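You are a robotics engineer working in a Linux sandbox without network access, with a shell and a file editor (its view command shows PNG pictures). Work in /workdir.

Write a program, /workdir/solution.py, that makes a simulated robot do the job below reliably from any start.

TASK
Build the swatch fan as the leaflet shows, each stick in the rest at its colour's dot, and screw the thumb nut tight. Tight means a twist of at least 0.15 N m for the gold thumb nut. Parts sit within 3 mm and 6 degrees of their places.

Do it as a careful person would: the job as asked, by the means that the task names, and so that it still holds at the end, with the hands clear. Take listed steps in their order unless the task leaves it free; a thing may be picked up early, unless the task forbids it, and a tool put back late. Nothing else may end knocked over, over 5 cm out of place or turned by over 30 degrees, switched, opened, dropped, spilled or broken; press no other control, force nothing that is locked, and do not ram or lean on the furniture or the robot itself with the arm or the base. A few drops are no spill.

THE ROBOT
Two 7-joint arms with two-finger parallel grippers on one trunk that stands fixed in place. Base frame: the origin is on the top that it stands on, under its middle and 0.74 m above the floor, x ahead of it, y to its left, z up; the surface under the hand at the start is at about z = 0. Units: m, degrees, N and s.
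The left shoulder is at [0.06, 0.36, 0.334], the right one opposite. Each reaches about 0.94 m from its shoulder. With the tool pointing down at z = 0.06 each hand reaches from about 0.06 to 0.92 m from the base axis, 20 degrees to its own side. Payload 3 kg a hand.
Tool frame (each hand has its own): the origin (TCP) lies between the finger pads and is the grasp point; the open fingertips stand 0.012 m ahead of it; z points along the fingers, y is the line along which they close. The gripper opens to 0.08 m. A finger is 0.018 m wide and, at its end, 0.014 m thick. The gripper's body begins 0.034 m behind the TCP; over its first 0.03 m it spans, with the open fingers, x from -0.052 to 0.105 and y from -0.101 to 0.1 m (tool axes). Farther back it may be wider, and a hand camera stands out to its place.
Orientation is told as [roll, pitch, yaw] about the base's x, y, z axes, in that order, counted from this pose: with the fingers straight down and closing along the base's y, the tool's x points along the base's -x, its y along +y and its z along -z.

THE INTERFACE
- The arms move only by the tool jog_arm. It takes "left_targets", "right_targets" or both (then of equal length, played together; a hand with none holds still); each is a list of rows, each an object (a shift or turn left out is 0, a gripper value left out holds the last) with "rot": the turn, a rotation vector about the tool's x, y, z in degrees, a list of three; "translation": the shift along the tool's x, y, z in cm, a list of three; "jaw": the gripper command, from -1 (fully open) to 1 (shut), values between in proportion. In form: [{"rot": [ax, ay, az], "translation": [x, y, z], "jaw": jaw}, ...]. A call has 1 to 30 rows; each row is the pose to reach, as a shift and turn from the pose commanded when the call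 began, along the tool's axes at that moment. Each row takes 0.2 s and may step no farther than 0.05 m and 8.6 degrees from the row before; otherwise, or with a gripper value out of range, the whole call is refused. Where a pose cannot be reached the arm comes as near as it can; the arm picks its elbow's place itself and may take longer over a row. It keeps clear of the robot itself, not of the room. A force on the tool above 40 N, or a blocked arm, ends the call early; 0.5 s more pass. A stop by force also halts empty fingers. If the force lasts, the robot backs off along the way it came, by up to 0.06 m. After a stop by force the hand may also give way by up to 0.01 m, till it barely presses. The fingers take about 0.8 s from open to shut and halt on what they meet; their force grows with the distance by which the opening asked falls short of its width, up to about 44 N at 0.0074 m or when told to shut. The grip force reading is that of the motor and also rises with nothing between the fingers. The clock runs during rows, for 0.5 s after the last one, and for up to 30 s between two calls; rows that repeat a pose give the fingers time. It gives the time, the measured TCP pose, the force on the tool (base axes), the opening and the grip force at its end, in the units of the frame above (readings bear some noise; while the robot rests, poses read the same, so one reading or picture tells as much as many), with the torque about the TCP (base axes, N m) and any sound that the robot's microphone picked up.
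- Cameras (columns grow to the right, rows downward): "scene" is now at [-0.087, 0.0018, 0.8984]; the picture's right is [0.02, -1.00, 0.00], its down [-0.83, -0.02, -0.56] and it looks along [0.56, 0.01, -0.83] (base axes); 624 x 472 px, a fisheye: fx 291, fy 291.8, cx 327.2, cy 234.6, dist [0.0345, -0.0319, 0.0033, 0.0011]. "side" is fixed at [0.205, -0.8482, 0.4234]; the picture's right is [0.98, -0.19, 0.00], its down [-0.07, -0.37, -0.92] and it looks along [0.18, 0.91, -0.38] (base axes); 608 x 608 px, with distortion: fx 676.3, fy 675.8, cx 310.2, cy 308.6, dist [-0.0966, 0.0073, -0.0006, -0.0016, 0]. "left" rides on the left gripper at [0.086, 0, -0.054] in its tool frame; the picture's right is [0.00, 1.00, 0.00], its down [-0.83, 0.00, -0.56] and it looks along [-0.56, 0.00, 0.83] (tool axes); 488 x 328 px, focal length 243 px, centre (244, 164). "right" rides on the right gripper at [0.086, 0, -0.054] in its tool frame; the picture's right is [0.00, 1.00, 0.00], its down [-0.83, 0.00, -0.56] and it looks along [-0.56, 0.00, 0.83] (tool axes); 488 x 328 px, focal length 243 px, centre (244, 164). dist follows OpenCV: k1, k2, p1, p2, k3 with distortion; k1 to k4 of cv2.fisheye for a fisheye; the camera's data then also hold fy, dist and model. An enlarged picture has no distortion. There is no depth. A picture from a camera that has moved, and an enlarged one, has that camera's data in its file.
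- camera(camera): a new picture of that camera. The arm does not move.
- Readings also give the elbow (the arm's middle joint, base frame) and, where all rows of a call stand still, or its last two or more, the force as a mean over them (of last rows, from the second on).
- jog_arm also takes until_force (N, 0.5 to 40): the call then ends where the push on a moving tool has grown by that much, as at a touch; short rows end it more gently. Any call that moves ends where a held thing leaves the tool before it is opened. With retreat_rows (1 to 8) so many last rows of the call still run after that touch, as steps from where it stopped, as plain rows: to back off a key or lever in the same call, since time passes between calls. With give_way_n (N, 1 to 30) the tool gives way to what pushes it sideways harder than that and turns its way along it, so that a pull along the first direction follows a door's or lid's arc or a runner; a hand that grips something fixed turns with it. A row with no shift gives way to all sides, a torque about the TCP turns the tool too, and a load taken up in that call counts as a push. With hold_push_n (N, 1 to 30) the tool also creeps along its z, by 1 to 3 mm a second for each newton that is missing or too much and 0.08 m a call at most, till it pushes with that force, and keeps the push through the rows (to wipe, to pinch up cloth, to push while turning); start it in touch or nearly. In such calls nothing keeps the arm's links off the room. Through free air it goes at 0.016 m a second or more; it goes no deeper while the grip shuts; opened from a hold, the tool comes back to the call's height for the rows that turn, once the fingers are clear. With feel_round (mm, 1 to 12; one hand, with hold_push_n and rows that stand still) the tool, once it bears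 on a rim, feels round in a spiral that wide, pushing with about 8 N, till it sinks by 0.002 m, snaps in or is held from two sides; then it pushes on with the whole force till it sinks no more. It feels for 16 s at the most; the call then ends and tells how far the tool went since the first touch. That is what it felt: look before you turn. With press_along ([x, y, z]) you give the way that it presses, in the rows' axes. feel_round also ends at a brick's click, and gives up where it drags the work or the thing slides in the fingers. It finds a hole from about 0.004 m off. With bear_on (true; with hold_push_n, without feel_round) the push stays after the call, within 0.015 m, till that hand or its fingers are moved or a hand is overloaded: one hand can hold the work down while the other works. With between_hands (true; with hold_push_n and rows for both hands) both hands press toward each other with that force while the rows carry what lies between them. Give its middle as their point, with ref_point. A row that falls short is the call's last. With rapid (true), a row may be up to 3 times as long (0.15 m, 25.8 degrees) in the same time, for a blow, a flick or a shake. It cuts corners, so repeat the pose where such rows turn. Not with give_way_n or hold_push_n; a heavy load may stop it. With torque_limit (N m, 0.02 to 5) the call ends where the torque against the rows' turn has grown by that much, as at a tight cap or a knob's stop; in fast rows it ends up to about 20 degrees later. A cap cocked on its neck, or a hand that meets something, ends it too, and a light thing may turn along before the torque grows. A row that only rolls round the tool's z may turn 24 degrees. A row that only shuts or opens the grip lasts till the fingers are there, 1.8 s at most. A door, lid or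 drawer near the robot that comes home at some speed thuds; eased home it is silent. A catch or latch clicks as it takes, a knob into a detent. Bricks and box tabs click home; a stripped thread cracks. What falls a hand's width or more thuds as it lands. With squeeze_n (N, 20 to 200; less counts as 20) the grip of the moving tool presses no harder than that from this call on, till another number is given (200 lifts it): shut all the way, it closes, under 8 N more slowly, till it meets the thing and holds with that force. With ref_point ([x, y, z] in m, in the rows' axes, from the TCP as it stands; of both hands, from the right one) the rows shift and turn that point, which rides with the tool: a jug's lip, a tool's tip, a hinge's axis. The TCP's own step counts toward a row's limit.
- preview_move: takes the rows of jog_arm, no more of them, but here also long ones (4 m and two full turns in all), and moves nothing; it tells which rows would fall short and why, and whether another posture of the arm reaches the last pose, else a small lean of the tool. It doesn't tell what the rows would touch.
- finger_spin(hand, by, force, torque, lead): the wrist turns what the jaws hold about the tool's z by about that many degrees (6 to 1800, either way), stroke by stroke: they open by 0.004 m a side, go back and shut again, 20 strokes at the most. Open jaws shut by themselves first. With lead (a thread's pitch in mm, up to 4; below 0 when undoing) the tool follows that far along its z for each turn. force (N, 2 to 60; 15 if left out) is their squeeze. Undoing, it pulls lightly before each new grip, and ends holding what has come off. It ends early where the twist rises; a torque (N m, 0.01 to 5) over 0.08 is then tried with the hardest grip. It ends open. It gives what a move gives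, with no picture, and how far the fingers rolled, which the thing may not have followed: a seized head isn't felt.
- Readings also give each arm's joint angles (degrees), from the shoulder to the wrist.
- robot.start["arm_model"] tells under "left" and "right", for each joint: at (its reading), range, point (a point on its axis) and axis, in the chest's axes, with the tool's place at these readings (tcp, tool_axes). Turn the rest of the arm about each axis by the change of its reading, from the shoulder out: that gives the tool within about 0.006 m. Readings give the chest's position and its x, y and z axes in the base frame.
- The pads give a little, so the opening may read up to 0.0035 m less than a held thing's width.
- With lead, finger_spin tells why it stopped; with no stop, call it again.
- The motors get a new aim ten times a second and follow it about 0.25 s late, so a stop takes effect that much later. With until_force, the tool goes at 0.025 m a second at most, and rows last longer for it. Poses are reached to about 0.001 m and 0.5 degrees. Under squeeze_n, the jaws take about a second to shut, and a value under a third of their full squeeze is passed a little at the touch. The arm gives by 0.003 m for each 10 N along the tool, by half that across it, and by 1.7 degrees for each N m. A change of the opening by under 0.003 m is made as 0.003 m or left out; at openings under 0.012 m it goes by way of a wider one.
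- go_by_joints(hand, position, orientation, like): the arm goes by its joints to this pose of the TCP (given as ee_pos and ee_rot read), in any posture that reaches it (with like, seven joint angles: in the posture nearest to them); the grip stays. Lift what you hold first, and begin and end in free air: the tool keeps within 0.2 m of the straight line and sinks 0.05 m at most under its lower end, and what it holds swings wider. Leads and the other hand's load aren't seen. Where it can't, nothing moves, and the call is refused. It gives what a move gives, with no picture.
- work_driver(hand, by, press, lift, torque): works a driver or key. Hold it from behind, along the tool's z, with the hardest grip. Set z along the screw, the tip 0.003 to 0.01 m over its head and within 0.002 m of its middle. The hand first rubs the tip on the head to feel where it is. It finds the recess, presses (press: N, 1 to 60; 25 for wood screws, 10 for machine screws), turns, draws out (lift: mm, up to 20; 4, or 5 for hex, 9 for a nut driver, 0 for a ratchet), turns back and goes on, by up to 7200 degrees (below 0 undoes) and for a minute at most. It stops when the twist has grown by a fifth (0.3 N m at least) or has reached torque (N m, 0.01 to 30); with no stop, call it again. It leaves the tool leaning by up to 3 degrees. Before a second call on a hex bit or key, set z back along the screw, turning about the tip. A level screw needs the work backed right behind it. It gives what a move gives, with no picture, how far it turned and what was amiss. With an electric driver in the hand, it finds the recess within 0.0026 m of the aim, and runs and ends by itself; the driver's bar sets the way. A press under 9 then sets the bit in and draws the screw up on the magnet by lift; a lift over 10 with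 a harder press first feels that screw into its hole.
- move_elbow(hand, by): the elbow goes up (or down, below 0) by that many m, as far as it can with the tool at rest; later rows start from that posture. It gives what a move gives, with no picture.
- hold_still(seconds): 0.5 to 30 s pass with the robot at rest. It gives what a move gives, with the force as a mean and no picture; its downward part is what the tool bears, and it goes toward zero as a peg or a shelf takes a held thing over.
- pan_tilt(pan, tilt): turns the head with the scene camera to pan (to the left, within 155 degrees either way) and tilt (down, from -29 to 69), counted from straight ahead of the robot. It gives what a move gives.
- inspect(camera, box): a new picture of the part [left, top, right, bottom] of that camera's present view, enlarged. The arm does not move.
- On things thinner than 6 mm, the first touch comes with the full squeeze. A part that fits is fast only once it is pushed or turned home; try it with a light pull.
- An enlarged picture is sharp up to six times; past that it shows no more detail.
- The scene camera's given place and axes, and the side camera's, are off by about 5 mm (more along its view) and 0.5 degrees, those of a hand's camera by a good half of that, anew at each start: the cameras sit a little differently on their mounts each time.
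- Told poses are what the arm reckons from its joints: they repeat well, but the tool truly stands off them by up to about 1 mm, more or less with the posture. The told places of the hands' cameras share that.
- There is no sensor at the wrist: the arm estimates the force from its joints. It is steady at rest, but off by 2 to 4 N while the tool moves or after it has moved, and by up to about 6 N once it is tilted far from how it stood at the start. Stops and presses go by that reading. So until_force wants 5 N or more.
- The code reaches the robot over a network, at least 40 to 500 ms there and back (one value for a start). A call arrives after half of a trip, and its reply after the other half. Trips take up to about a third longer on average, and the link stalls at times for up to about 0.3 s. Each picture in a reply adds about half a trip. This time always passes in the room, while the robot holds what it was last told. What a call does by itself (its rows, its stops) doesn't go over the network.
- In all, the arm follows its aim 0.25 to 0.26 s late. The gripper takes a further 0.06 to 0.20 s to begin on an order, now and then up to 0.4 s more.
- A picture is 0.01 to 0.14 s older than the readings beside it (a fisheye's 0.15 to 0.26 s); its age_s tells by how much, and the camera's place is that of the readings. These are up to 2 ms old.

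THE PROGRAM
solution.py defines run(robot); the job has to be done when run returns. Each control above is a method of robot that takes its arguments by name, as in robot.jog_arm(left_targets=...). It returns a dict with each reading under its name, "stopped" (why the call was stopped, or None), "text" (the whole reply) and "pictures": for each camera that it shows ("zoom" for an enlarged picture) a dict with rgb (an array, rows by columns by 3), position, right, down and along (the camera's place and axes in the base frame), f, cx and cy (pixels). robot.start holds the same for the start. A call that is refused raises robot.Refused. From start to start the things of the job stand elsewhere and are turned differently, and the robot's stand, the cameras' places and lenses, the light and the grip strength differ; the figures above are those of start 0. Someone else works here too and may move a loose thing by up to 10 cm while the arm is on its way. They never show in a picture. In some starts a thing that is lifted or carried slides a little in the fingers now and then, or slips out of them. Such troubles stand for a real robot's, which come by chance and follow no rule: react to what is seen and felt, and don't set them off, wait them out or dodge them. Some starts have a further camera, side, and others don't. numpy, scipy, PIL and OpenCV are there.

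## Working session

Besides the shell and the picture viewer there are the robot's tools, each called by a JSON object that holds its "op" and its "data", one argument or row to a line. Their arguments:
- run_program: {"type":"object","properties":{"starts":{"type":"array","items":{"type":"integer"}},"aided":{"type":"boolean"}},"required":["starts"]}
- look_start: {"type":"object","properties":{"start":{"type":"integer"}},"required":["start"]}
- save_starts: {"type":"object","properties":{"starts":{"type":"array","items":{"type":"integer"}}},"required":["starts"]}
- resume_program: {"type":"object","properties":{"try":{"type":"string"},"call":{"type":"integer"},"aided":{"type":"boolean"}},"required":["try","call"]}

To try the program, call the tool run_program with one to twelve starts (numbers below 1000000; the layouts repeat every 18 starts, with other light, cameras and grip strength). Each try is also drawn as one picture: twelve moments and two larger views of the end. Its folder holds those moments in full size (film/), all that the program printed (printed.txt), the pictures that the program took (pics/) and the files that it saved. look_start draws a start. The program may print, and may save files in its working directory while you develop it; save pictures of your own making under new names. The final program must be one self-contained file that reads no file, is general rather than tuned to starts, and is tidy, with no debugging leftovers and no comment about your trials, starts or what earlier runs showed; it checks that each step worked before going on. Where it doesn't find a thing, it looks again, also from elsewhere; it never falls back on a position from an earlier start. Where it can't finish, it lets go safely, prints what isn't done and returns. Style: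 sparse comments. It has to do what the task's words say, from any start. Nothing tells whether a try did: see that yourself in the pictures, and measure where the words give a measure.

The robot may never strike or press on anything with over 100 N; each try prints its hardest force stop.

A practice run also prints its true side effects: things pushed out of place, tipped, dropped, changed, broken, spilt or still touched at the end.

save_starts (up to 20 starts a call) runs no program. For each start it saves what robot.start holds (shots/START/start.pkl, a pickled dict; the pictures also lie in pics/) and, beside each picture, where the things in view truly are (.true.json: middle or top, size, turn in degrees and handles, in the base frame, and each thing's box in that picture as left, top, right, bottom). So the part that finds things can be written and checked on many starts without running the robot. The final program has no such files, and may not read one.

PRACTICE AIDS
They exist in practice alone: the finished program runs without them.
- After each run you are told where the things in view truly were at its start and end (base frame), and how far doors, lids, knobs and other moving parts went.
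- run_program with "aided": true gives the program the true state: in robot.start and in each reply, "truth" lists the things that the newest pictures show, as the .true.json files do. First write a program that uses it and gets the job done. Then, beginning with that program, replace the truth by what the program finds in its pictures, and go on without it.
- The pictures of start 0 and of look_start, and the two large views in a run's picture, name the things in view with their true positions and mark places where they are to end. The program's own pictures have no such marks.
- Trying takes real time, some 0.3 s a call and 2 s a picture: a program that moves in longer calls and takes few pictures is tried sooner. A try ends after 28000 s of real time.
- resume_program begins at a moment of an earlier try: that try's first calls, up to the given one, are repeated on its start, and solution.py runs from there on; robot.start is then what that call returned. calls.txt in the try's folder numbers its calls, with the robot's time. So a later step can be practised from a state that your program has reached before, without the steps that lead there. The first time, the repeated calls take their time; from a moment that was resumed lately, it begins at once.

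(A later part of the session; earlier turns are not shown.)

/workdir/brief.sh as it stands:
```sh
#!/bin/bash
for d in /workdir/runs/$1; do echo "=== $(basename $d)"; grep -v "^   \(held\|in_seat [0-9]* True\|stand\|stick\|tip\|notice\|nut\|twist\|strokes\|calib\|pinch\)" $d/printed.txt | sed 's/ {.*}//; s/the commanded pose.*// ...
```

```bash
cd /workdir && ls && ./brief.sh '021_*' | head -300
```

```text
a.png
an1.py
an10.py
an11.py
an12.py
an2.py
an3.py
an4.py
an5.py
an6.py
an7.py
an8.py
an9.py
b.png
ba.pkl
ba2.pkl
brief.sh
build.sh
dev.py
errs.py
exp1.py
kin.py
kin_core.py
lay.py
lib0.py
m0.png
m1.png
m2.png
mont.py
p1_see.py
p2_arm.py
p3_job.py
p3_proto.py
pics
runs
sheet.py
shots
solution.py
start0
t1.py
t2.py
vl.py
=== 021_start14
[purple right 0] [blue left 12] 
  # POSTURE 66 left [117.   5. -49. 146.  11.  36.  85.] [ 83.  -1. -17. 146.   5.  39.  90.]
[teal left 22] [green right 0] [yellow right 0] [orange left 0] [red left 30] 
red stick: the eye did not go over the post
[red left 30] 
  # 319 jog_arm left 489.0 [0.2324, -0.1095, 0.0556] [0.0, 29.2, -83.0]  F [-1.8, -2.4, -1.5] 0.01 43.0 stopped in row 8 (left hand): the force on the tool changed by as much as was asked; 
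   in_seat 320 False [0.43 0.43 4.47 0.4  1.   2.29]
red stick: the stick did not go down into its rest
  # 326 jog_arm left 505.5 [0.2669, 0.2494, 0.0285] [0.1, 29.8, -8.1]  F [-1.8, -2.3, 0.5] 0.01 43.0 stopped in row 16 (left hand): the force on the tool changed by as much as was asked; 
[red left 30] 
  # 357 jog_arm left 551.5 [0.2321, -0.11, 0.0546] [0.0, 29.7, -82.9]  F [-2.0, -0.6, -0.1] 0.01 42.6 stopped in row 8 (left hand): the force on the tool changed by as much as was asked; 
   in_seat 358 False [0.62 0.48 3.01 0.6  0.74 1.18]
red stick: the stick did not go down into its rest
  # 364 jog_arm left 568.2 [0.2667, 0.2492, 0.028] [0.1, 29.8, -8.3]  F [-0.8, -1.3, 2.7] 0.01 43.0 stopped in row 16 (left hand): the force on the tool changed by as much as was asked; 
[red left 30] 
   in_seat 404 False [0.23 0.25 3.18 0.2  1.12 0.81]
red stick: the stick did not go down into its rest
  # 410 jog_arm left 640.7 [0.2668, 0.2492, 0.0286] [0.1, 29.8, -8.0]  F [-2.3, -1.5, 0.8] 0.01 42.9 stopped in row 16 (left hand): the force on the tool changed by as much as was asked; 
[red left 30] 
  # 435 jog_arm left 679.6 [0.2323, -0.1097, 0.0553] [0.0, 29.5, -82.6]  F [-1.6, -2.1, -0.8] 0.01 42.9 stopped in row 8 (left hand): the force on the tool changed by as much as was asked; 
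   in_seat 436 False [0.43 0.42 3.1  0.43 1.12 2.41]
red stick: the stick did not go down into its rest
  # 442 jog_arm left 695.9 [0.2666, 0.2492, 0.0275] [0.0, 29.9, -8.4]  F [-1.5, -0.7, 2.3] 0.01 42.9 stopped in row 16 (left hand): the force on the tool changed by as much as was asked; 
[red left 22] 
   in_seat 477 False [ 0.92  0.54 12.72  0.02  0.76  0.13]
red stick: the stick did not go down into its rest
  # 482 jog_arm left 762.4 [0.2498, -0.2494, 0.0327] [-0.2, 22.1, 4.5]  F [-1.5, -2.8, 1.4] 0.0096 43.5 stopped in row 15 (left hand): the force on the tool changed by as much as was asked; 
[red left 0] 
red stick: the eye did not go over the post
[red left 12] [nut left 180] 
  # 573 go_by_joints REFUSED it found no way there; nothing moved
  # 575 go_by_joints REFUSED it found no way there; nothing moved
  # 587 go_by_joints REFUSED it found no way there; nothing moved
  # SHORT 588 left [ 144.41 -299.36  115.1  -135.18    6.93   -0.35] [ 243.9 -375.2  115.1 -174.9   -0.1    0. ] [ 42.3  71.   59.9  66.3 -59.   72.4 -76.5]
  # 589 go_by_joints REFUSED it found no way there; nothing moved
[strokes left ] 
  # POSTURE 603 left [ 68.  -3.   0. 150.  -0.  33.  46.] [ 55.  -3.  13. 150.   2.  33.  45.]
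  # 672 jog_arm left 1118.6 [0.2233, -0.0405, 0.0599] [-0.1, 0.1, 156.0]  F [-0.5, -3.2, -0.6] 0.0236 31.8 stopped in row 24 (left hand): the torque grew by the amount asked; 
The fan is built and the nut is tight.
END t 1150.1 calls 691
   pinch 33 10.0 43.2
0.02 0.02 -0.01 0.01 -0.03 0.01 -0.03 0.01 0.0 0.0 0.02 0.01 -0.13 0.29 0.28 
=== 021_start15
[purple right 0] [blue left 12] [teal left 0] 
  # 105 go_by_joints REFUSED it found no way there; nothing moved
[green right 22] 
   in_seat 170 False [ 0.34  0.55  3.67  0.22  0.61 -0.93]
   in_seat 172 False [ 0.24  0.43  5.09  0.05  0.37 -0.71]
   in_seat 174 False [ 0.41  0.11  3.21  0.3   1.21 -1.01]
[yellow right 0] 
  # 200 jog_arm right 254.2 [0.2811, -0.0258, 0.0481] [0.1, -0.3, -26.8]  F [0.4, 1.4, 0.3] 0.0097 41.3 stopped in row 11 (right hand): the force on the tool changed by as much as was asked; 
   in_seat 201 False [0.06 0.43 2.2  0.06 0.85 2.59]
yellow stick: the stick did not go down into its rest
[yellow right 12] 
  # 232 jog_arm right 301.7 [0.2812, -0.0264, 0.0491] [-0.2, 11.8, -26.9]  F [0.3, 1.4, 0.8] 0.0097 40.7 stopped in row 12 (right hand): the force on the tool changed by as much as was asked; 
[orange left 0] [red left 30] [nut left 180] 
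  # 307 go_by_joints REFUSED it found no way there; nothing moved
  # 328 jog_arm left 428.0 [0.2178, 0.0052, 0.0648] [0.0, 0.2, 0.2]  F [-1.7, 0.7, 0.2] 0.024 40.8 stopped in row 16 (left hand): the force on the tool changed by as much as was asked; 
[strokes left ] 
  # 402 jog_arm left 598.0 [0.2178, 0.0046, 0.0595] [0.0, 0.0, 154.9]  F [-1.3, -0.2, 0.4] 0.0238 30.5 stopped in row 25 (left hand): the torque grew by the amount asked; 
The fan is built and the nut is tight.
END t 632.9 calls 426
   pinch 34 10.0 40.8
-0.03 0.03 -0.02 0.07 0.0 -0.01 0.01 0.09 0.04 -0.09 0.02 -0.02 -0.14 0.18 -0.01 0.18 
=== 021_start5
[purple right 0] [blue right 12] [teal right 12] [green left 12] 
  # POSTURE 150 left [ 39.   1.   0. 155.  13.  35.  26.] [ 24.   1.  16. 155.  12.  35.  26.]
[yellow right 0] [orange left 0] [red left 22] 
red stick: the eye did not go over the post
  # POSTURE 285 left [ 23.   1.   2. 153.  -7.  48.  -9.] [ 36.   1. -10. 153.  -7.  48.  -9.]
[red left 30] 
  # 314 jog_arm left 423.8 [0.2843, 0.0498, 0.054] [-0.2, 29.1, -78.4]  F [-0.7, 1.1, -1.1] 0.0104 23.9 stopped in row 8 (left hand): the force on the tool changed by as much as was asked; 
   in_seat 315 False [0.42 0.45 3.08 0.41 1.11 1.64]
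red stick: the stick did not go down into its rest
  # POSTURE 320 left [ -5.  -0.  -1. 155.  -4.  55.  -4.] [ 13.  -0. -19. 155.  -5.  55.  -4.]
[red left 22] [nut left 180] 
nut: the nut is not where it was
[nut left 0] 
  # 407 jog_arm left 561.5 [0.2694, 0.1183, 0.064] [0.0, -0.1, -59.9]  F [-0.8, 1.3, 0.0] 0.0244 23.7 stopped in row 17 (left hand): the force on the tool changed by as much as was asked; 
[strokes right ] 
  # 464 jog_arm right 688.1 [0.2691, 0.1186, 0.0629] [0.0, 0.2, 130.8]  F [-0.6, -0.2, -0.4] 0.0241 23.3 stopped in row 12 (right hand): the torque grew by the amount asked; 
The fan is built and the nut is tight.
END t 858.3 calls 559
   pinch 36 10.4 23.9
-0.01 0.08 0.02 0.06 -0.04 0.02 0.07 -0.02 0.01 -0.04 0.03 -0.02 0.03 0.1 -0.13 0.15 0.06 0.25 0.06 0.06 0.14 0.03 0.1 0.04 0.2 
=== 021_start7
[purple left 22] 
  # POSTURE 36 left [ 30.   0.  -2. 153.  -8.  47. -11.] [ 17.   1.  10. 153.  -8.  47. -10.]
purple stick: the eye did not go over the post
  # 68 jog_arm left 109.3 [0.3285, 0.3481, 0.0277] [0.1, 21.8, 0.6]  F [0.8, 0.5, 2.6] 0.0103 24.2 stopped in row 17 (left hand): the force on the tool changed by as much as was asked; 
[purple left 30] 
purple stick: the eye did not go over the post
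  # 116 jog_arm left 184.3 [0.3284, 0.3484, 0.0297] [0.0, 30.2, 0.5]  F [-0.1, -0.5, 1.7] 0.0103 24.3 stopped in row 16 (left hand): the force on the tool changed by as much as was asked; 
[purple left 30] [blue left 0] [teal left 0] 
teal stick: the eye did not go over the post
[teal left 12] 
  # 285 jog_arm left 455.2 [0.2711, 0.0711, 0.0449] [0.0, 11.6, -140.7]  F [1.6, 0.6, -1.1] 0.0101 24.3 stopped in row 16 (left hand): the force on the tool changed by as much as was asked; 
   in_seat 286 False [ 0.44  0.09 10.72 -0.15  0.5   0.57]
teal stick: the stick did not go down into its rest
  # 292 jog_arm left 473.1 [0.3189, -0.1811, 0.0328] [-0.1, 12.2, -0.7]  F [1.4, -1.9, 1.4] 0.0101 24.1 stopped in row 14 (left hand): the force on the tool changed by as much as was asked; 
[teal right 12] [green left 30] 
  # POSTURE 350 left [ -4.  -2.  -7. 157.  -7.  55.  -5.] [  8.  -2. -19. 157.  -7.  55.  -5.]
  # 377 jog_arm left 617.2 [0.2578, 0.0974, 0.0462] [-0.1, 30.3, -165.8]  F [1.0, 1.5, -1.4] 0.0103 24.3 stopped in row 14 (left hand): the force on the tool changed by as much as was asked; 
   in_seat 378 False [ 0.95 -0.    4.42  0.84  0.03 -0.08]
green stick: the stick did not go down into its rest
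  # POSTURE 383 left [-12.  -3.  -0. 158.  -7.  54.  -6.] [  1.  -3. -13. 158.  -8.  54.  -5.]
  # 385 jog_arm left 636.5 [0.3269, 0.4317, 0.0299] [0.0, 30.2, 0.6]  F [3.0, -0.9, 1.4] 0.0103 24.1 stopped in row 17 (left hand): the force on the tool changed by as much as was asked; 
[green left 22] 
  # 423 jog_arm left 693.2 [0.2578, 0.0973, 0.0629] [0.4, 22.0, -165.5]  F [1.9, 0.2, -1.4] 0.0103 24.1 stopped in row 11 (left hand): the force on the tool changed by as much as was asked; 
green stick: the eye did not go over the post
  # 438 jog_arm left 720.9 [0.3267, 0.4312, 0.0274] [-0.1, 21.8, 0.4]  F [1.9, -0.4, 0.0] 0.0103 23.9 stopped in row 16 (left hand): the force on the tool changed by as much as was asked; 
[green left 30] 
green stick: the eye did not go over the post
  # POSTURE 486 left [-12.  -3.  -0. 158.  -7.  54.  -6.] [  2.  -2. -14. 158.  -8.  54.  -5.]
  # 488 jog_arm left 800.2 [0.327, 0.4315, 0.0299] [-0.2, 29.9, 0.8]  F [1.7, -2.4, 0.8] 0.0101 24.1 stopped in row 17 (left hand): the force on the tool changed by as much as was asked; 
[green left 22] 
  # 534 jog_arm left 868.9 [0.258, 0.0971, 0.0427] [-0.1, 21.9, -165.8]  F [1.0, 1.0, -1.3] 0.0103 24.1 stopped in row 14 (left hand): the force on the tool changed by as much as was asked; 
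[yellow right 0] [orange right 0] [red right 0] [nut left 0] 
  # 668 jog_arm left 1091.5 [0.3247, 0.1138, 0.0658] [0.0, -0.1, -30.1]  F [1.0, -0.8, 0.3] 0.0241 23.6 stopped in row 15 (left hand): the force on the tool changed by as much as was asked; 
nut: the nut is not seen in the fingers
  # 676 jog_arm left 1109.3 [0.3692, -0.2166, 0.0238] [-0.1, -0.1, -0.6]  F [2.7, -2.1, 0.7] 0.0238 23.8 stopped in row 17 (left hand): the force on the tool changed by as much as was asked; 
[nut left 180] 
nut: the nut is not where it was
[nut left 0] 
  # 719 jog_arm left 1191.6 [0.326, 0.1138, 0.0708] [-0.1, -0.1, 0.1]  F [2.0, 0.3, -0.4] 0.0238 23.9 stopped in row 9 (left hand): the force on the tool changed by as much as was asked; 
[strokes left ] 
  # 795 jog_arm left 1382.8 [0.3253, 0.1137, 0.0602] [-0.1, 0.2, -171.3]  F [1.3, -0.8, -2.5] 0.0238 24.0 stopped in row 23 (left hand): the torque grew by the amount asked; 
The fan is built and the nut is tight.
END t 1497.8 calls 864
   pinch 33 10.3 24.3
-0.1 -0.01 0.04 -0.02 -0.01 -0.03 -0.04 -0.01 0.0 -0.01 -0.02 -0.01 -0.01 0.13 0.01 0.13 -0.04 0.21 0.0 -0.06 0.07 0.03 0.16 -0.07 0.25 
```

```bash
cd /workdir && cat p1_see.py
```

```text
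"""Builds the swatch fan: seven sticks over the post into their rests, then the thumb nut.

Lengths are in mm and angles in degrees. Poses are 4x4 matrices in the base frame.
"""
from collections import Counter
from contextlib import suppress
from itertools import product

import cv2
import numpy as np
from scipy.ndimage import gaussian_filter1d, map_coordinates
from scipy.optimize import least_squares
from scipy.spatial.transform import Rotation

# The leaflet's order, from the lowest rest to the highest, with each colour's hue.
HUES = {'purple': 270, 'blue': 226, 'teal': 180, 'green': 120, 'yellow': 50, 'orange': 17, 'red': 357}
ORDER = list(HUES)

# Stand: origin on the table under the post, x toward the middle dot.
PLATE_TOP, COLLAR_TOP, POST_TOP = 14.0, 24.0, 57.0
RIM, BACK, DOT_RING, REST_STEP = 140.9, 35.6, 133.0, 25.0
# Stick: origin in the middle of the eye on the top face, x toward the nail.
THICK, WIDTH = 3.0, 11.0
# Nut: origin in the middle of the top face.
NUT_HIGH, NUT_WIDE = 14.0, 25.0


class Trouble(Exception):
    """A step did not work."""


def pose(x=0.0, y=0.0, z=0.0, yaw=0.0, pitch=0.0, roll=0.0):
    out = np.eye(4)
    out[:3, :3] = Rotation.from_euler('xyz', [roll, pitch, yaw], degrees=True).as_matrix()
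    out[:3, 3] = x, y, z
    return out


def parts_of(T):
    """The arguments of pose() that give T."""
    return np.r_[T[:3, 3], Rotation.from_matrix(T[:3, :3]).as_euler('xyz', degrees=True)[::-1]]


def inv(T):
    return np.linalg.inv(T)


def carry(T, points):
    return np.asarray(points, float) @ T[:3, :3].T + T[:3, 3]


def at_height(T, z):
    out = T.copy()
    out[2, 3] = z
    return out


def apart(A, B):
    """Distance and angle between two poses."""
    D = inv(A) @ B
    return np.linalg.norm(D[:3, 3]), np.degrees(Rotation.from_matrix(D[:3, :3]).magnitude())


def wrap(angle):
    return (angle + 180) % 360 - 180


def rest_angle(index):
    return REST_STEP * (3 - index)


def seat(index):
    """The pose of a stick in its rest, relative to the stand."""
    return pose(z=COLLAR_TOP + THICK * (index + 1), yaw=rest_angle(index))


# ---------------------------------------------------------------- pictures

RED, WHITE, CHROMA = range(3)


class View:
    """A pinhole picture and the pose of its camera."""

    def __init__(self, picture, correction=np.eye(4), free_below=None):
        axes = np.array([picture['right'], picture['down'], picture['along']]).T
        self.told = np.eye(4)
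        self.told[:3, :3] = Rotation.from_matrix(axes).as_matrix()
        self.told[:3, 3] = 1000 * np.asarray(picture['position'])
        self.camera = self.told @ correction
        self.f = picture['f']
        self.middle = np.array([picture['cx'], picture['cy']]) - 0.5
        self.rgb = np.asarray(picture['rgb'], np.float32)
        low, high = self.rgb.min(2), self.rgb.max(2)
        self.planes = np.array([self.rgb[..., 0], low, high - low])
        self.size = np.array(self.rgb.shape[1::-1])
        self.last_row = self.size[1] if free_below is None else self.middle[1] + self.f * free_below

    def project(self, points, camera=None):
        local = carry(inv(self.camera if camera is None else camera), points)
        return self.middle + self.f * local[..., :2] / np.maximum(local[..., 2:], 1.0)

    def shows(self, pixels, margin=2):
        return ((pixels > margin) & (pixels < self.size - 1 - margin)).all(-1)

    def colours(self, points):
        pixels = self.project(points)
        return np.stack([map_coordinates(self.rgb[..., c], pixels[:, ::-1].T, order=1) for c in range(3)], 1)

    def plan(self, low, high, z, step):
        """The plane at height z as seen from above: its points, their colours, and which are in view."""
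        x, y = np.meshgrid(np.arange(low[0], high[0], step), np.arange(low[1], high[1], step), indexing='ij')
        points = np.dstack([x, y, np.full_like(x, z)])
        pixels = self.project(points).astype(np.float32)
        blur = step * self.f / (self.camera[2, 3] - z) / 3
        rgb = cv2.GaussianBlur(self.rgb, (0, 0), max(blur, 0.3))
        rgb = cv2.remap(rgb, pixels[..., 0], pixels[..., 1], cv2.INTER_LINEAR, borderMode=cv2.BORDER_REPLICATE)
        return points, rgb, self.shows(pixels) & (pixels[..., 1] < self.last_row)


# ---------------------------------------------------------------- edge models

def edges(points, normals, z, plane, sign, wall=0.0):
    """Rows of x, y, z, outward normal, picture plane, sign of its change (0: any), height of the wall below."""
    points = np.asarray(points, float)
    normals = np.broadcast_to(np.asarray(normals, float), points.shape)
    one = np.ones(len(points))
    return np.c_[points, z * one, normals, plane * one, sign * one, wall * one]


def arc(radius, angles, *rest, middle=(0, 0), inward=False):
    out = np.c_[np.cos(np.radians(angles)), np.sin(np.radians(angles))]
    return edges(np.add(middle, radius * out), -out if inward else out, *rest)


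def line(start, end, count, normal, *rest):
    return edges(np.linspace(start, end, count), normal, *rest)


DOTS = np.array([carry(pose(yaw=rest_angle(i)), [DOT_RING, 0, PLATE_TOP]) for i in range(7)])

OUTLINE = np.vstack(
    [arc(RIM, np.arange(-88, 89, 2), PLATE_TOP, RED, 1, PLATE_TOP),
     line((-BACK, -132), (-BACK, 132), 45, (-1, 0), PLATE_TOP, RED, 1, PLATE_TOP)]
    + [line((-30, s * RIM), (0, s * RIM), 7, (0, s), PLATE_TOP, RED, 1, PLATE_TOP) for s in (1, -1)])

STICK = np.vstack(
    [arc(8.5, np.arange(48, 313, 11), 0, WHITE, -1, THICK),
     arc(3.5, np.arange(0, 360, 18), 0, WHITE, -1, THICK, inward=True),
     line((40, -3), (40, 3), 7, (-1, 0), 0, WHITE, 1),
     line((80, -3), (80, 3), 5, (1, 0), 0, WHITE, 1)]
    + [line((a, s * 5.5), (b, s * 5.5), n, (0, s), 0, WHITE, -1, THICK)
       for s in (1, -1) for a, b, n in ((10, 37, 12), (83, 92, 4))]
    + [line((43, s * 4.5), (77, s * 4.5), 8, (0, s), 0, WHITE, 1) for s in (1, -1)])

NUT_HOLE = arc(3.3, np.arange(0, 360, 10), 0, RED, -1, inward=True)
NUT = np.vstack([NUT_HOLE, arc(11.9, np.arange(0, 360, 7), -0.6, CHROMA, 0, NUT_HIGH - 1)])


def stand_edges(covered):
    rings = [arc(5.0, np.arange(0, 360, 30), PLATE_TOP, CHROMA, -1, middle=dot[:2]) for dot in DOTS[covered:]]
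    return np.vstack([OUTLINE] + rings)


class Trace:
    """The picture's edges near those of a model at a guessed pose."""

    def __init__(self, view, model, T, reach):
        points = model[:, :3].copy()
        normals = np.c_[model[:, 3:5], np.zeros(len(model))]
        sight = carry(inv(T), view.camera[:3, 3]) - points
        walled = (sight * normals).sum(1) / np.abs(sight[:, 2]) * model[:, 7]
        points[walled > 0, 2] -= model[walled > 0, 7]
        pixels = view.project(carry(T, points))
        along = view.project(carry(T, points + np.cross(normals, [0, 0, 0.1]))) - pixels
        across = along[:, ::-1] * [1, -1] / (np.linalg.norm(along, axis=1, keepdims=True) + 1e-9)
        scale = 10 * ((view.project(carry(T, points + 0.1 * normals)) - pixels) * across).sum(1)
        across *= np.sign(scale)[:, None]
        span = np.clip(reach * np.abs(scale), 2, 40)
        steps = np.arange(-span.max() - 2, span.max() + 2, 0.5)
        samples = pixels[:, None] + across[:, None] * steps[:, None]
        planes = np.broadcast_to(model[:, 5:6], samples.shape[:2])
        profile = map_coordinates(view.planes, [planes, samples[..., 1], samples[..., 0]], order=1, mode='nearest')
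        slope = 2 * gaussian_filter1d(profile, 1.8, axis=1, order=1)
        slope = np.where(model[:, 6:7], slope * model[:, 6:7], np.abs(slope))
        liking = slope * np.maximum(1 - 0.4 * (steps / span[:, None]) ** 2, 0) * (np.abs(steps) <= span[:, None])
        rows, best = np.arange(len(model)), liking.argmax(1).clip(1, len(steps) - 2)
        before, peak, after = (slope[rows, best + k] for k in (-1, 0, 1))
        shift = steps[best] + np.clip(0.25 * (before - after) / np.minimum(before - 2 * peak + after, -1e-6), -0.5, 0.5)
        self.view, self.points, self.across, self.scale = view, points, across, np.abs(scale)
        self.found = pixels + across * shift[:, None]
        self.noise = max(0.4, 0.2 * reach * np.median(self.scale))
        self.in_view = view.shows(pixels)
        self.used = self.in_view & (peak > 2.0) & (np.abs(shift) < span)
        self.weight = np.where(walled > 0.25, 0.25, 1.0)

    def misses(self, T, camera=None):
        return ((self.view.project(carry(T, self.points), camera) - self.found) * self.across).sum(1)

    def residuals(self, T, camera=None):
        return (self.misses(T, camera) * self.weight)[self.used]

    def matched(self, T, slack):
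        return self.used & (np.abs(self.misses(T)) < np.maximum(0.8, slack * self.scale) / self.weight ** 0.5)


def soften(residuals, scale):
    """Residuals whose squares grow only slowly beyond scale."""
    return np.sign(residuals) * scale * np.sqrt(np.log1p((residuals / scale) ** 2))


def fit(views, model, guess, spread, reaches):
    """Moves a model onto the pictures' edges. spread is the guess's doubt in the terms of pose()."""
    free = np.flatnonzero(spread)
    doubt = np.asarray(spread, float)[free]

    def moved(values):
        change = np.zeros(6)
        change[free] = values * doubt
        return guess @ pose(*change)

    def residuals(values):
        T = moved(values)
        return np.concatenate([soften(t.residuals(T), t.noise) / t.noise for t in traces] + [values])

    values = np.zeros(len(free))
    for reach in reaches:
        traces = [Trace(view, model, moved(values), reach) for view in views]
        values = least_squares(residuals, values, method='lm', max_nfev=60).x
    return moved(values), traces[-1]


# ---------------------------------------------------------------- finding things

def peaks(scores, places, least, gap, count):
    """Indices of the best scores whose places lie apart."""
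    chosen = []
    for i in np.argsort(-scores)[:2000]:
        if scores[i] < least or len(chosen) == count:
            break
        if all(np.linalg.norm(places[i] - places[j]) > gap for j in chosen):
            chosen.append(i)
    return chosen


def hsv(rgb):
    """Hue in degrees, saturation and value, along the first axis."""
    flat = cv2.cvtColor(np.asarray(rgb, np.float32).reshape(1, -1, 3), cv2.COLOR_RGB2HSV)
    return np.moveaxis(flat.reshape(np.shape(rgb)), -1, 0)


def colour_name(hue):
    return min(HUES, key=lambda name: abs(wrap(hue - HUES[name])))


def track_stand(view, guess, covered, spread=(8, 8, 1, 3, 0, 0), reaches=(8, 4, 2, 1.5)):
    """The stand's pose near a guess, or None. Where sticks cover the dots, their labels count instead."""
    T, trace = fit([view], stand_edges(covered), guess, spread, reaches)
    good, seen = trace.matched(T, 1.2), trace.in_view & (trace.found[:, 1] < view.last_row)
    rim, back, dots = slice(0, 89), slice(89, len(OUTLINE)), slice(len(OUTLINE), None)
    marks = carry(T, [carry(seat(i), [60, 0, 0]) if i < covered else DOTS[i] for i in range(7)])
    hues, tints, _ = hsv(view.colours(marks))
    right = np.array([colour_name(hue) == name for hue, name in zip(hues, ORDER)])
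    labels = (right & (tints > 0.35) & view.shows(view.project(marks)))[:covered]
    round_dots = good[dots].reshape(-1, 12).sum(1) >= 8
    agreeing = labels.sum() + (round_dots & right[covered:]).sum() - (round_dots & ~right[covered:]).sum()
    rim_holds = good[rim].sum() >= max(14, 0.45 * seen[rim].sum())
    back_holds = good[back].sum() >= max(10, 0.4 * seen[back].sum())
    return T if rim_holds and agreeing >= (1 if back_holds else 2) else None


def find_stand(view, covered, low, high, step=4.0):
    """The stand's pose, from its dark outline and its row of dots."""
    points, rgb, seen = view.plan(low, high, PLATE_TOP, step)
    slope = np.array(np.gradient(cv2.GaussianBlur(np.log(rgb[..., 0] + 10), (0, 0), 0.8)))
    slope *= cv2.erode(seen.astype(np.uint8), np.ones((5, 5))) / np.maximum(np.hypot(*slope), 0.15)
    hue, tint, value = hsv(rgb)
    chroma = (tint * value).clip(0, 255).astype(np.uint8)
    spot = seen * (1 - (cv2.medianBlur(chroma, 7) + 8.0) / (chroma + 8.0)).clip(0)
    spots = [cv2.dilate(spot * (np.abs(wrap(hue - HUES[name])) < 20), np.ones((3, 3))) for name in ORDER]
    half = int(150 / step) + 1
    scores, yaws = np.zeros(seen.shape), np.zeros(seen.shape)
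    for yaw in range(0, 360, 3):
        turn = pose(yaw=yaw)[:2, :2]
        cells = tuple(np.rint(OUTLINE[:, :2] @ turn.T / step + half).astype(int).T)
        shifts = np.rint(DOTS[:, :2] @ turn.T / step).astype(int)
        score = sum(0.06 * np.roll(image, -shift, (0, 1)) for image, shift in zip(spots, shifts))
        for axis in (0, 1):
            kernel = np.zeros((2 * half + 1, 2 * half + 1))
            np.add.at(kernel, cells, OUTLINE[:, 3:5] @ turn[axis] / len(OUTLINE))
            score = score + cv2.filter2D(slope[axis], -1, kernel, borderType=cv2.BORDER_CONSTANT)
        yaws[score > scores] = yaw
        scores = np.maximum(scores, score)
    places = points.reshape(-1, 3)[:, :2]
    for i in peaks(scores.ravel(), places, 0.3, 20, 3):
        T = track_stand(view, pose(*places[i], 0, yaws.flat[i]), covered, (8, 8, 8, 4, 0.3, 0.3))
        if T is not None:
            return T
    return None


def stick_colour(view, T):
    """The name of the colour on a stick's label, judged against its white shaft."""
    label = np.median(view.colours(carry(T, [[x, 0, 0] for x in range(46, 76, 3)])), 0)
    white = np.median(view.colours(carry(T, [[x, 0, 0] for x in (26, 30, 34, 85, 88, 91)])), 0) + 1
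    hue, tint, _ = hsv(label / np.sqrt(white / white.max() / [1.0, 0.96, 0.9]))
    return colour_name(hue) if tint > 0.25 else None


def track_stick(view, guess, spread, reaches, model=STICK, least=0.6):
    T, trace = fit([view], model, guess, spread, reaches)
    good = trace.matched(T, 0.5)
    ends = np.abs(model[:, 4]) < 0.5
    if good.sum() < least * max(trace.in_view.sum(), 0.7 * len(model)) or good[ends].sum() < 4:
        return None
    return T


def find_sticks(view, low, high, z, step=1.5):
    """Rough poses of the sticks in view by colour, from their pattern of white and coloured parts."""
    points, rgb, seen = view.plan(low, high, z, step)
    white = rgb.min(2)
    around = cv2.medianBlur(white.clip(0, 255).astype(np.uint8), 25)
    cells = np.argwhere(seen & (white > 1.2 * around + 8) & (white > 0.55 * rgb.max(2)))
    cells = cells[(cells.sum(1) % 2 == 0)]
    level = np.log(white + 12)
    tint = 1 - white / (rgb.max(2) + 1)
    groups = {'shaft': [(x, 0) for x in (11, 17, 23, 29, 35)] + [(0, 6), (0, -6)], 'gap': [(85, 0), (91, 0)],
              'label': [(x, y) for x in (45, 60, 75) for y in (2, -2)], 'nail': [(103, 3), (103, -3), (114, 0)],
              'left': [(x, 10) for x in (15, 33, 88)], 'right': [(x, -10) for x in (15, 33, 88)]}
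    scores, yaws = np.zeros(len(cells)), np.zeros(len(cells))
    for yaw in range(0, 360, 3):
        turn = pose(yaw=yaw)[:2, :2]

        def mean(image, name):
            offsets = np.rint((np.array(groups[name]) - [35, 0]) @ turn.T / step).astype(int)
            index = (cells[:, None] + offsets).clip(0, np.array(seen.shape) - 1)
            return image[index[..., 0], index[..., 1]].mean(1)

        shaft, gap, label = mean(level, 'shaft'), mean(level, 'gap'), mean(level, 'label')
        score = np.min([shaft - label, gap - label, gap - mean(level, 'nail'),
                        1.5 * ((shaft + gap) / 2 - np.maximum(mean(level, 'left'), mean(level, 'right'))),
                        2.5 * (mean(tint, 'label') - mean(tint, 'shaft'))], 0)
        yaws[score > scores] = yaw
        scores = np.maximum(scores, score)
    places = points[cells[:, 0], cells[:, 1]]
    found = {}
    for i in peaks(scores, places, 0.3, 12, 14):
        guess = pose(*places[i], yaws[i]) @ pose(-35)
        T = track_stick(view, guess, (5, 3, 12, 3, 5, 0), (6, 3, 2, 1), least=0.5)
        colour = None if T is None else stick_colour(view, T)
        if colour:
            found.setdefault(colour, T)
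    return found


def track_nut(views, guess, spread, reaches):
    T = fit(views, NUT, guess, spread, reaches)[0]
    T, hole = fit(views, NUT_HOLE, T, spread, (1, 0.6))
    rim = Trace(views[-1], NUT[len(NUT_HOLE):], T, 1.5)
    return T if hole.matched(T, 0.3).mean() > 0.65 and rim.matched(T, 0.9).mean() > 0.35 else None


def find_nut(view, low, high, z, step=1.0):
    """The nut's rough pose, from its round gold face and dark hole."""
    points, rgb, seen = view.plan(low, high, z, step)
    hue, tint, value = hsv(rgb)
    cells = np.argwhere(seen & (value < 0.85 * cv2.medianBlur(value.clip(0, 255).astype(np.uint8), 15)))
    if not len(cells):
        return None

    def ring(image, radius):
        angles = np.arange(12) * np.pi / 6
        offsets = np.rint(radius / step * np.c_[np.cos(angles), np.sin(angles)]).astype(int)
        index = (cells[:, None] + offsets).clip(0, np.array(seen.shape) - 1)
        return image[index[..., 0], index[..., 1]]

    gold, level = tint * (np.abs(hue - 44) < 16), np.log(rgb + 10)
    face = np.sort(np.c_[ring(gold, 6), ring(gold, 9)], 1)[:, 3]
    hole = ring(level[..., 0], 5.5).min(1) - ring(level[..., 0], 1.5).mean(1)
    rim = np.sort(np.linalg.norm(ring(level, 9) - ring(level, 15), axis=2), 1)[:, 5]
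    scores = np.min([2 * (face - 0.15), 1.5 * hole, rim], 0)
    places = points[cells[:, 0], cells[:, 1]]
    best = peaks(scores, places, 0.25, 10, 1)
    return pose(*places[best[0]]) if best else None


def find_post_tip(view, guess, step=0.1):
    """The middle of the post's flat, chamfered tip near a guess, and how clearly it stands out."""
    points, rgb, _ = view.plan(guess[:2] - 6, guess[:2] + 6, guess[2], step)
    down, across = np.gradient(cv2.GaussianBlur(np.log(rgb + 20), (0, 0), 1.2), axis=(0, 1))
    score = 0
    for angle in np.radians(np.arange(0, 360, 7.5)):
        c, s = np.cos(angle), np.sin(angle)
        radial = np.linalg.norm(c * down + s * across, axis=2)
        radial = radial / (radial + 0.02)
        for radius, weight in ((2.0, 1.0), (1.4, -0.5), (0.9, -0.5)):
            score = score + weight / 48 * np.roll(radial, (-round(radius * c / step), -round(radius * s / step)), (0, 1))
    score[np.linalg.norm(points - guess, axis=2) > 2.5] = -1
    best = np.unravel_index(score.argmax(), score.shape)
    return points[best], score[best]
```

```bash
cd /workdir && cat p2_arm.py
```

```text
# ---------------------------------------------------------------- arms

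# A hand's pose is that of an upright frame at the TCP whose x points away from its camera.
DOWN = np.diag([-1.0, 1.0, -1.0])
FINGER = 12.0
HOVER, HIGH = 115.0, 310.0
BODY = np.array([[-105, 0, 70], [0, 100, 60], [0, -100, 60], [52, 0, 60]])


def crowding(T):
    """Grows where the body of a hand at this pose comes near a shoulder or the head's pole."""
    x, y, _ = carry(T, BODY).T
    excess = np.r_[125 - np.hypot(x - 60, np.abs(y) - 360), 75 - np.hypot(x, y)]
    return np.sum((excess.clip(0) / 2) ** 2)


class Chain:
    """An arm's joints, for choosing its posture."""

    def __init__(self, start, name, side):
        model, chest = start['arm_model'][name], np.array(start['chest position'])
        self.side = side
        self.at, self.axes = np.array(model['at']), np.array(model['axis'])
        self.low, self.high = np.array(model['range']).T
        self.points = 1000 * (np.array(model['point']) + chest)
        self.tcp, self.tool = 1000 * (np.array(model['tcp']) + chest), np.array(model['tool_axes']).T @ DOWN

    def forward(self, joints):
        """The hand's pose and the place of each joint."""
        axes, shift, places, T = np.eye(3), np.zeros(3), [], np.eye(4)
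        for point, axis, angle in zip(self.points, self.axes, np.radians(joints - self.at)):
            places.append(axes @ point + shift)
            axes = axes @ cv2.Rodrigues(axis * angle)[0]
            shift = places[-1] - axes @ point
        T[:3, :3], T[:3, 3] = axes @ self.tool, axes @ self.tcp + shift
        return T, places

    def strain(self, joints, places):
        """Grows with a twisted arm, and near joint limits, the head's pole, the other shoulder and the side."""
        room = np.minimum(joints - self.low, self.high - joints)
        forearm = np.linspace(places[3], places[4], 4)
        pole = np.hypot(forearm[:, 0] + 0.12 * forearm[:, 2], forearm[:, 1])
        shoulder = np.linalg.norm(places[4][:2] - self.points[0, :2] * [1, -1])
        excess = np.r_[([25, 20, 25, 13, 25, 15, 26] - room) / [5, 5, 5, 4, 5, 4, 6], (48 - joints[3]) / 5,
                       (170 - pole) / 20, (190 - shoulder) / 5, (abs(places[3][1]) - 420) / 20]
        return np.r_[joints[[2, 4]] / [30, 50], excess.clip(0)]

    def solve(self, T, seed):
        """The strain and the joint angles of an easy posture near seed."""
        def misses(joints):
            hand, places = self.forward(joints)
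            turn = cv2.Rodrigues(hand[:3, :3] @ T[:3, :3].T)[0].ravel()
            return np.r_[(hand[:3, 3] - T[:3, 3]) / 2, 200 * turn, self.strain(joints, places)]

        best = least_squares(misses, np.clip(seed, self.low + 2, self.high - 2), bounds=(self.low, self.high),
                             max_nfev=60, ftol=1e-4)
        return 2 * best.cost, best.x

    def easiest(self, T):
        x, y = T[:2, 3] - self.points[0, :2]
        bearing = np.degrees(np.arctan2(y, x))
        wrist = wrap(self.side * (parts_of(T)[3] - bearing) + 45) - 45
        return self.solve(T, [-self.side * bearing, 10, 0, 135, 0, 40, wrist])


class Arm:
    def __init__(self, robot, name):
        self.robot, self.name = robot, name
        self.side = 1 if name == 'left' else -1
        self.chain = Chain(robot.start, name, self.side)
        self.read(robot.start)
        self.aim, self.shut = self.pose, False
        self.lens = View(robot.camera(camera=name)['pictures'][name])
        self.mount = inv(self.pose) @ self.lens.told
        self.correction, self.calibrated = np.eye(4), False
        self.rest = pose(570, 360 * self.side, HIGH + 20)
        self.gate = pose(340, 0, HIGH)

    def read(self, reply):
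        self.pose = pose(*1000 * np.array(reply[self.name + '_ee_pos']), *reply[self.name + '_ee_rot'][::-1])
        self.joints = np.array(reply[self.name + '_joint angles'])
        self.opening = 1000 * reply[self.name + '_opening']
        self.twist = reply[self.name + '_ft_torque'][2]
        self.stopped = reply['stopped']

    def effort(self, T):
        """How hard it is to work at a pose and to hover over it."""
        strain, joints = self.chain.easiest(T)
        high = at_height(T, HOVER)
        return max(strain, self.chain.solve(high, joints)[0]) + crowding(T)

    def arrived(self, reply, goal):
        self.read(reply)
        there = not self.stopped and max(apart(self.pose, goal)) < 4
        self.aim = goal if there else self.pose
        return there

    def jog(self, goal, shift, turn, count, settle, grip, **options):
        rows = [dict(rot=(DOWN @ turn * part).tolist(), translation=(DOWN @ shift * part / 10).tolist(), **grip)
                for part in np.minimum(np.arange(1, count + settle + 1) / count, 1)]
        return self.arrived(self.robot.jog_arm(**{self.name + '_targets': rows}, **options), goal)

    def move(self, goal, step=20.0, settle=1, **options):
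        """Goes straight to a pose, in rows of about step mm. Tells whether it got there."""
        change = inv(self.aim) @ goal
        shift, turn = change[:3, 3], Rotation.from_matrix(change[:3, :3]).as_rotvec(degrees=True)
        count = np.ceil(max(np.linalg.norm(shift) / step, np.linalg.norm(turn) / min(8, step / 2)))
        return self.jog(goal, shift, turn, int(np.clip(count, 1, 30 - settle)), settle, {}, **options)

    def go(self, goal, step=20.0, settle=1, **options):
        if not self.move(goal, step, settle, **options):
            raise Trouble(f'the {self.name} hand did not get to its goal')

    def settle_on(self, goal):
        """Comes down on a pose, aiming off by what friction made it miss before."""
        for _ in range(4):
            self.go(at_height(goal, goal[2, 3] + 8), 4)
            self.go(goal, 1.5, 2)
            miss = self.pose[:2, 3] - goal[:2, 3]
            if np.linalg.norm(miss) < 0.6:
                break
            self.aim = pose(*0.8 * miss) @ self.aim

    def roll(self, yaw, sink=0.0, step=8.0, settle=1, **options):
        """Turns the hand about its fingers, also by more than half a turn."""
        count = max(int(np.ceil(abs(yaw) / step)), 1)
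        return self.jog(self.aim @ pose(z=-sink, yaw=yaw), [0, 0, -sink], [0, 0, yaw], count, settle, {}, **options)

    def grip(self, opening, **options):
        self.jog(self.aim, np.zeros(3), np.zeros(3), 1, 3, {'jaw': 1 - opening / 40}, **options)
        self.shut = opening == 0

    def rise(self, z, step=20.0):
        if self.aim[2, 3] < z - 1:
            self.move(at_height(self.aim, z), step)

    def swing(self, T, joints):
        """Goes to a pose by the joints. Tells whether the robot found a way."""
        try:
            reply = self.robot.go_by_joints(hand=self.name, position=(T[:3, 3] / 1000).tolist(),
                                            orientation=parts_of(T)[:2:-1].tolist(), like=joints.tolist())
        except self.robot.Refused:
            return False
        return self.arrived(reply, T)

    def travel(self, goal, posture=None):
        """Goes through free air to a pose and posture, in stages that don't sink."""
        first, lowest = self.joints, min(self.pose[2, 3], goal[2, 3])
        last = (self.chain.easiest(goal) if posture is None else self.chain.solve(goal, posture))[1]
        count = int(np.max(np.abs(last - first) / [30, 30, 40, 30, 40, 40, 120])) + 1
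        for part in np.arange(1, count + 1) / count:
            joints = first + (last - first) * part
            stage = self.chain.forward(joints)[0]
            stage = at_height(stage, max(stage[2, 3], lowest)) if part < 1 else goal
            there = self.swing(stage, joints) or not self.stopped and self.move(stage, 15)
            if self.stopped or part == 1 and not there:
                raise Trouble(f'the {self.name} arm did not get to its goal')

    @property
    def parked(self):
        return apart(self.pose, self.rest)[0] < 20

    def park(self):
        if not self.parked:
            self.rise(HOVER)
            self.travel(self.gate)
            self.travel(self.rest)

    def look(self, at=None, zoom=3.0):
        """A view from the hand's camera, whole or enlarged about a point."""
        if at is None:
            picture = self.robot.camera(camera=self.name)['pictures'][self.name]
        else:
            half = self.lens.size / zoom / 2
            middle = self.lens.project(at, self.pose @ self.mount @ self.correction).clip(half, self.lens.size - half)
            box = [int(round(edge)) for edge in (*middle - half, *middle + half)]
            picture = self.robot.inspect(camera=self.name, box=box)['pictures']['zoom']
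        view = View(picture, self.correction, free_below=0.26)
        view.hand = view.told @ inv(self.mount)
        return view
```

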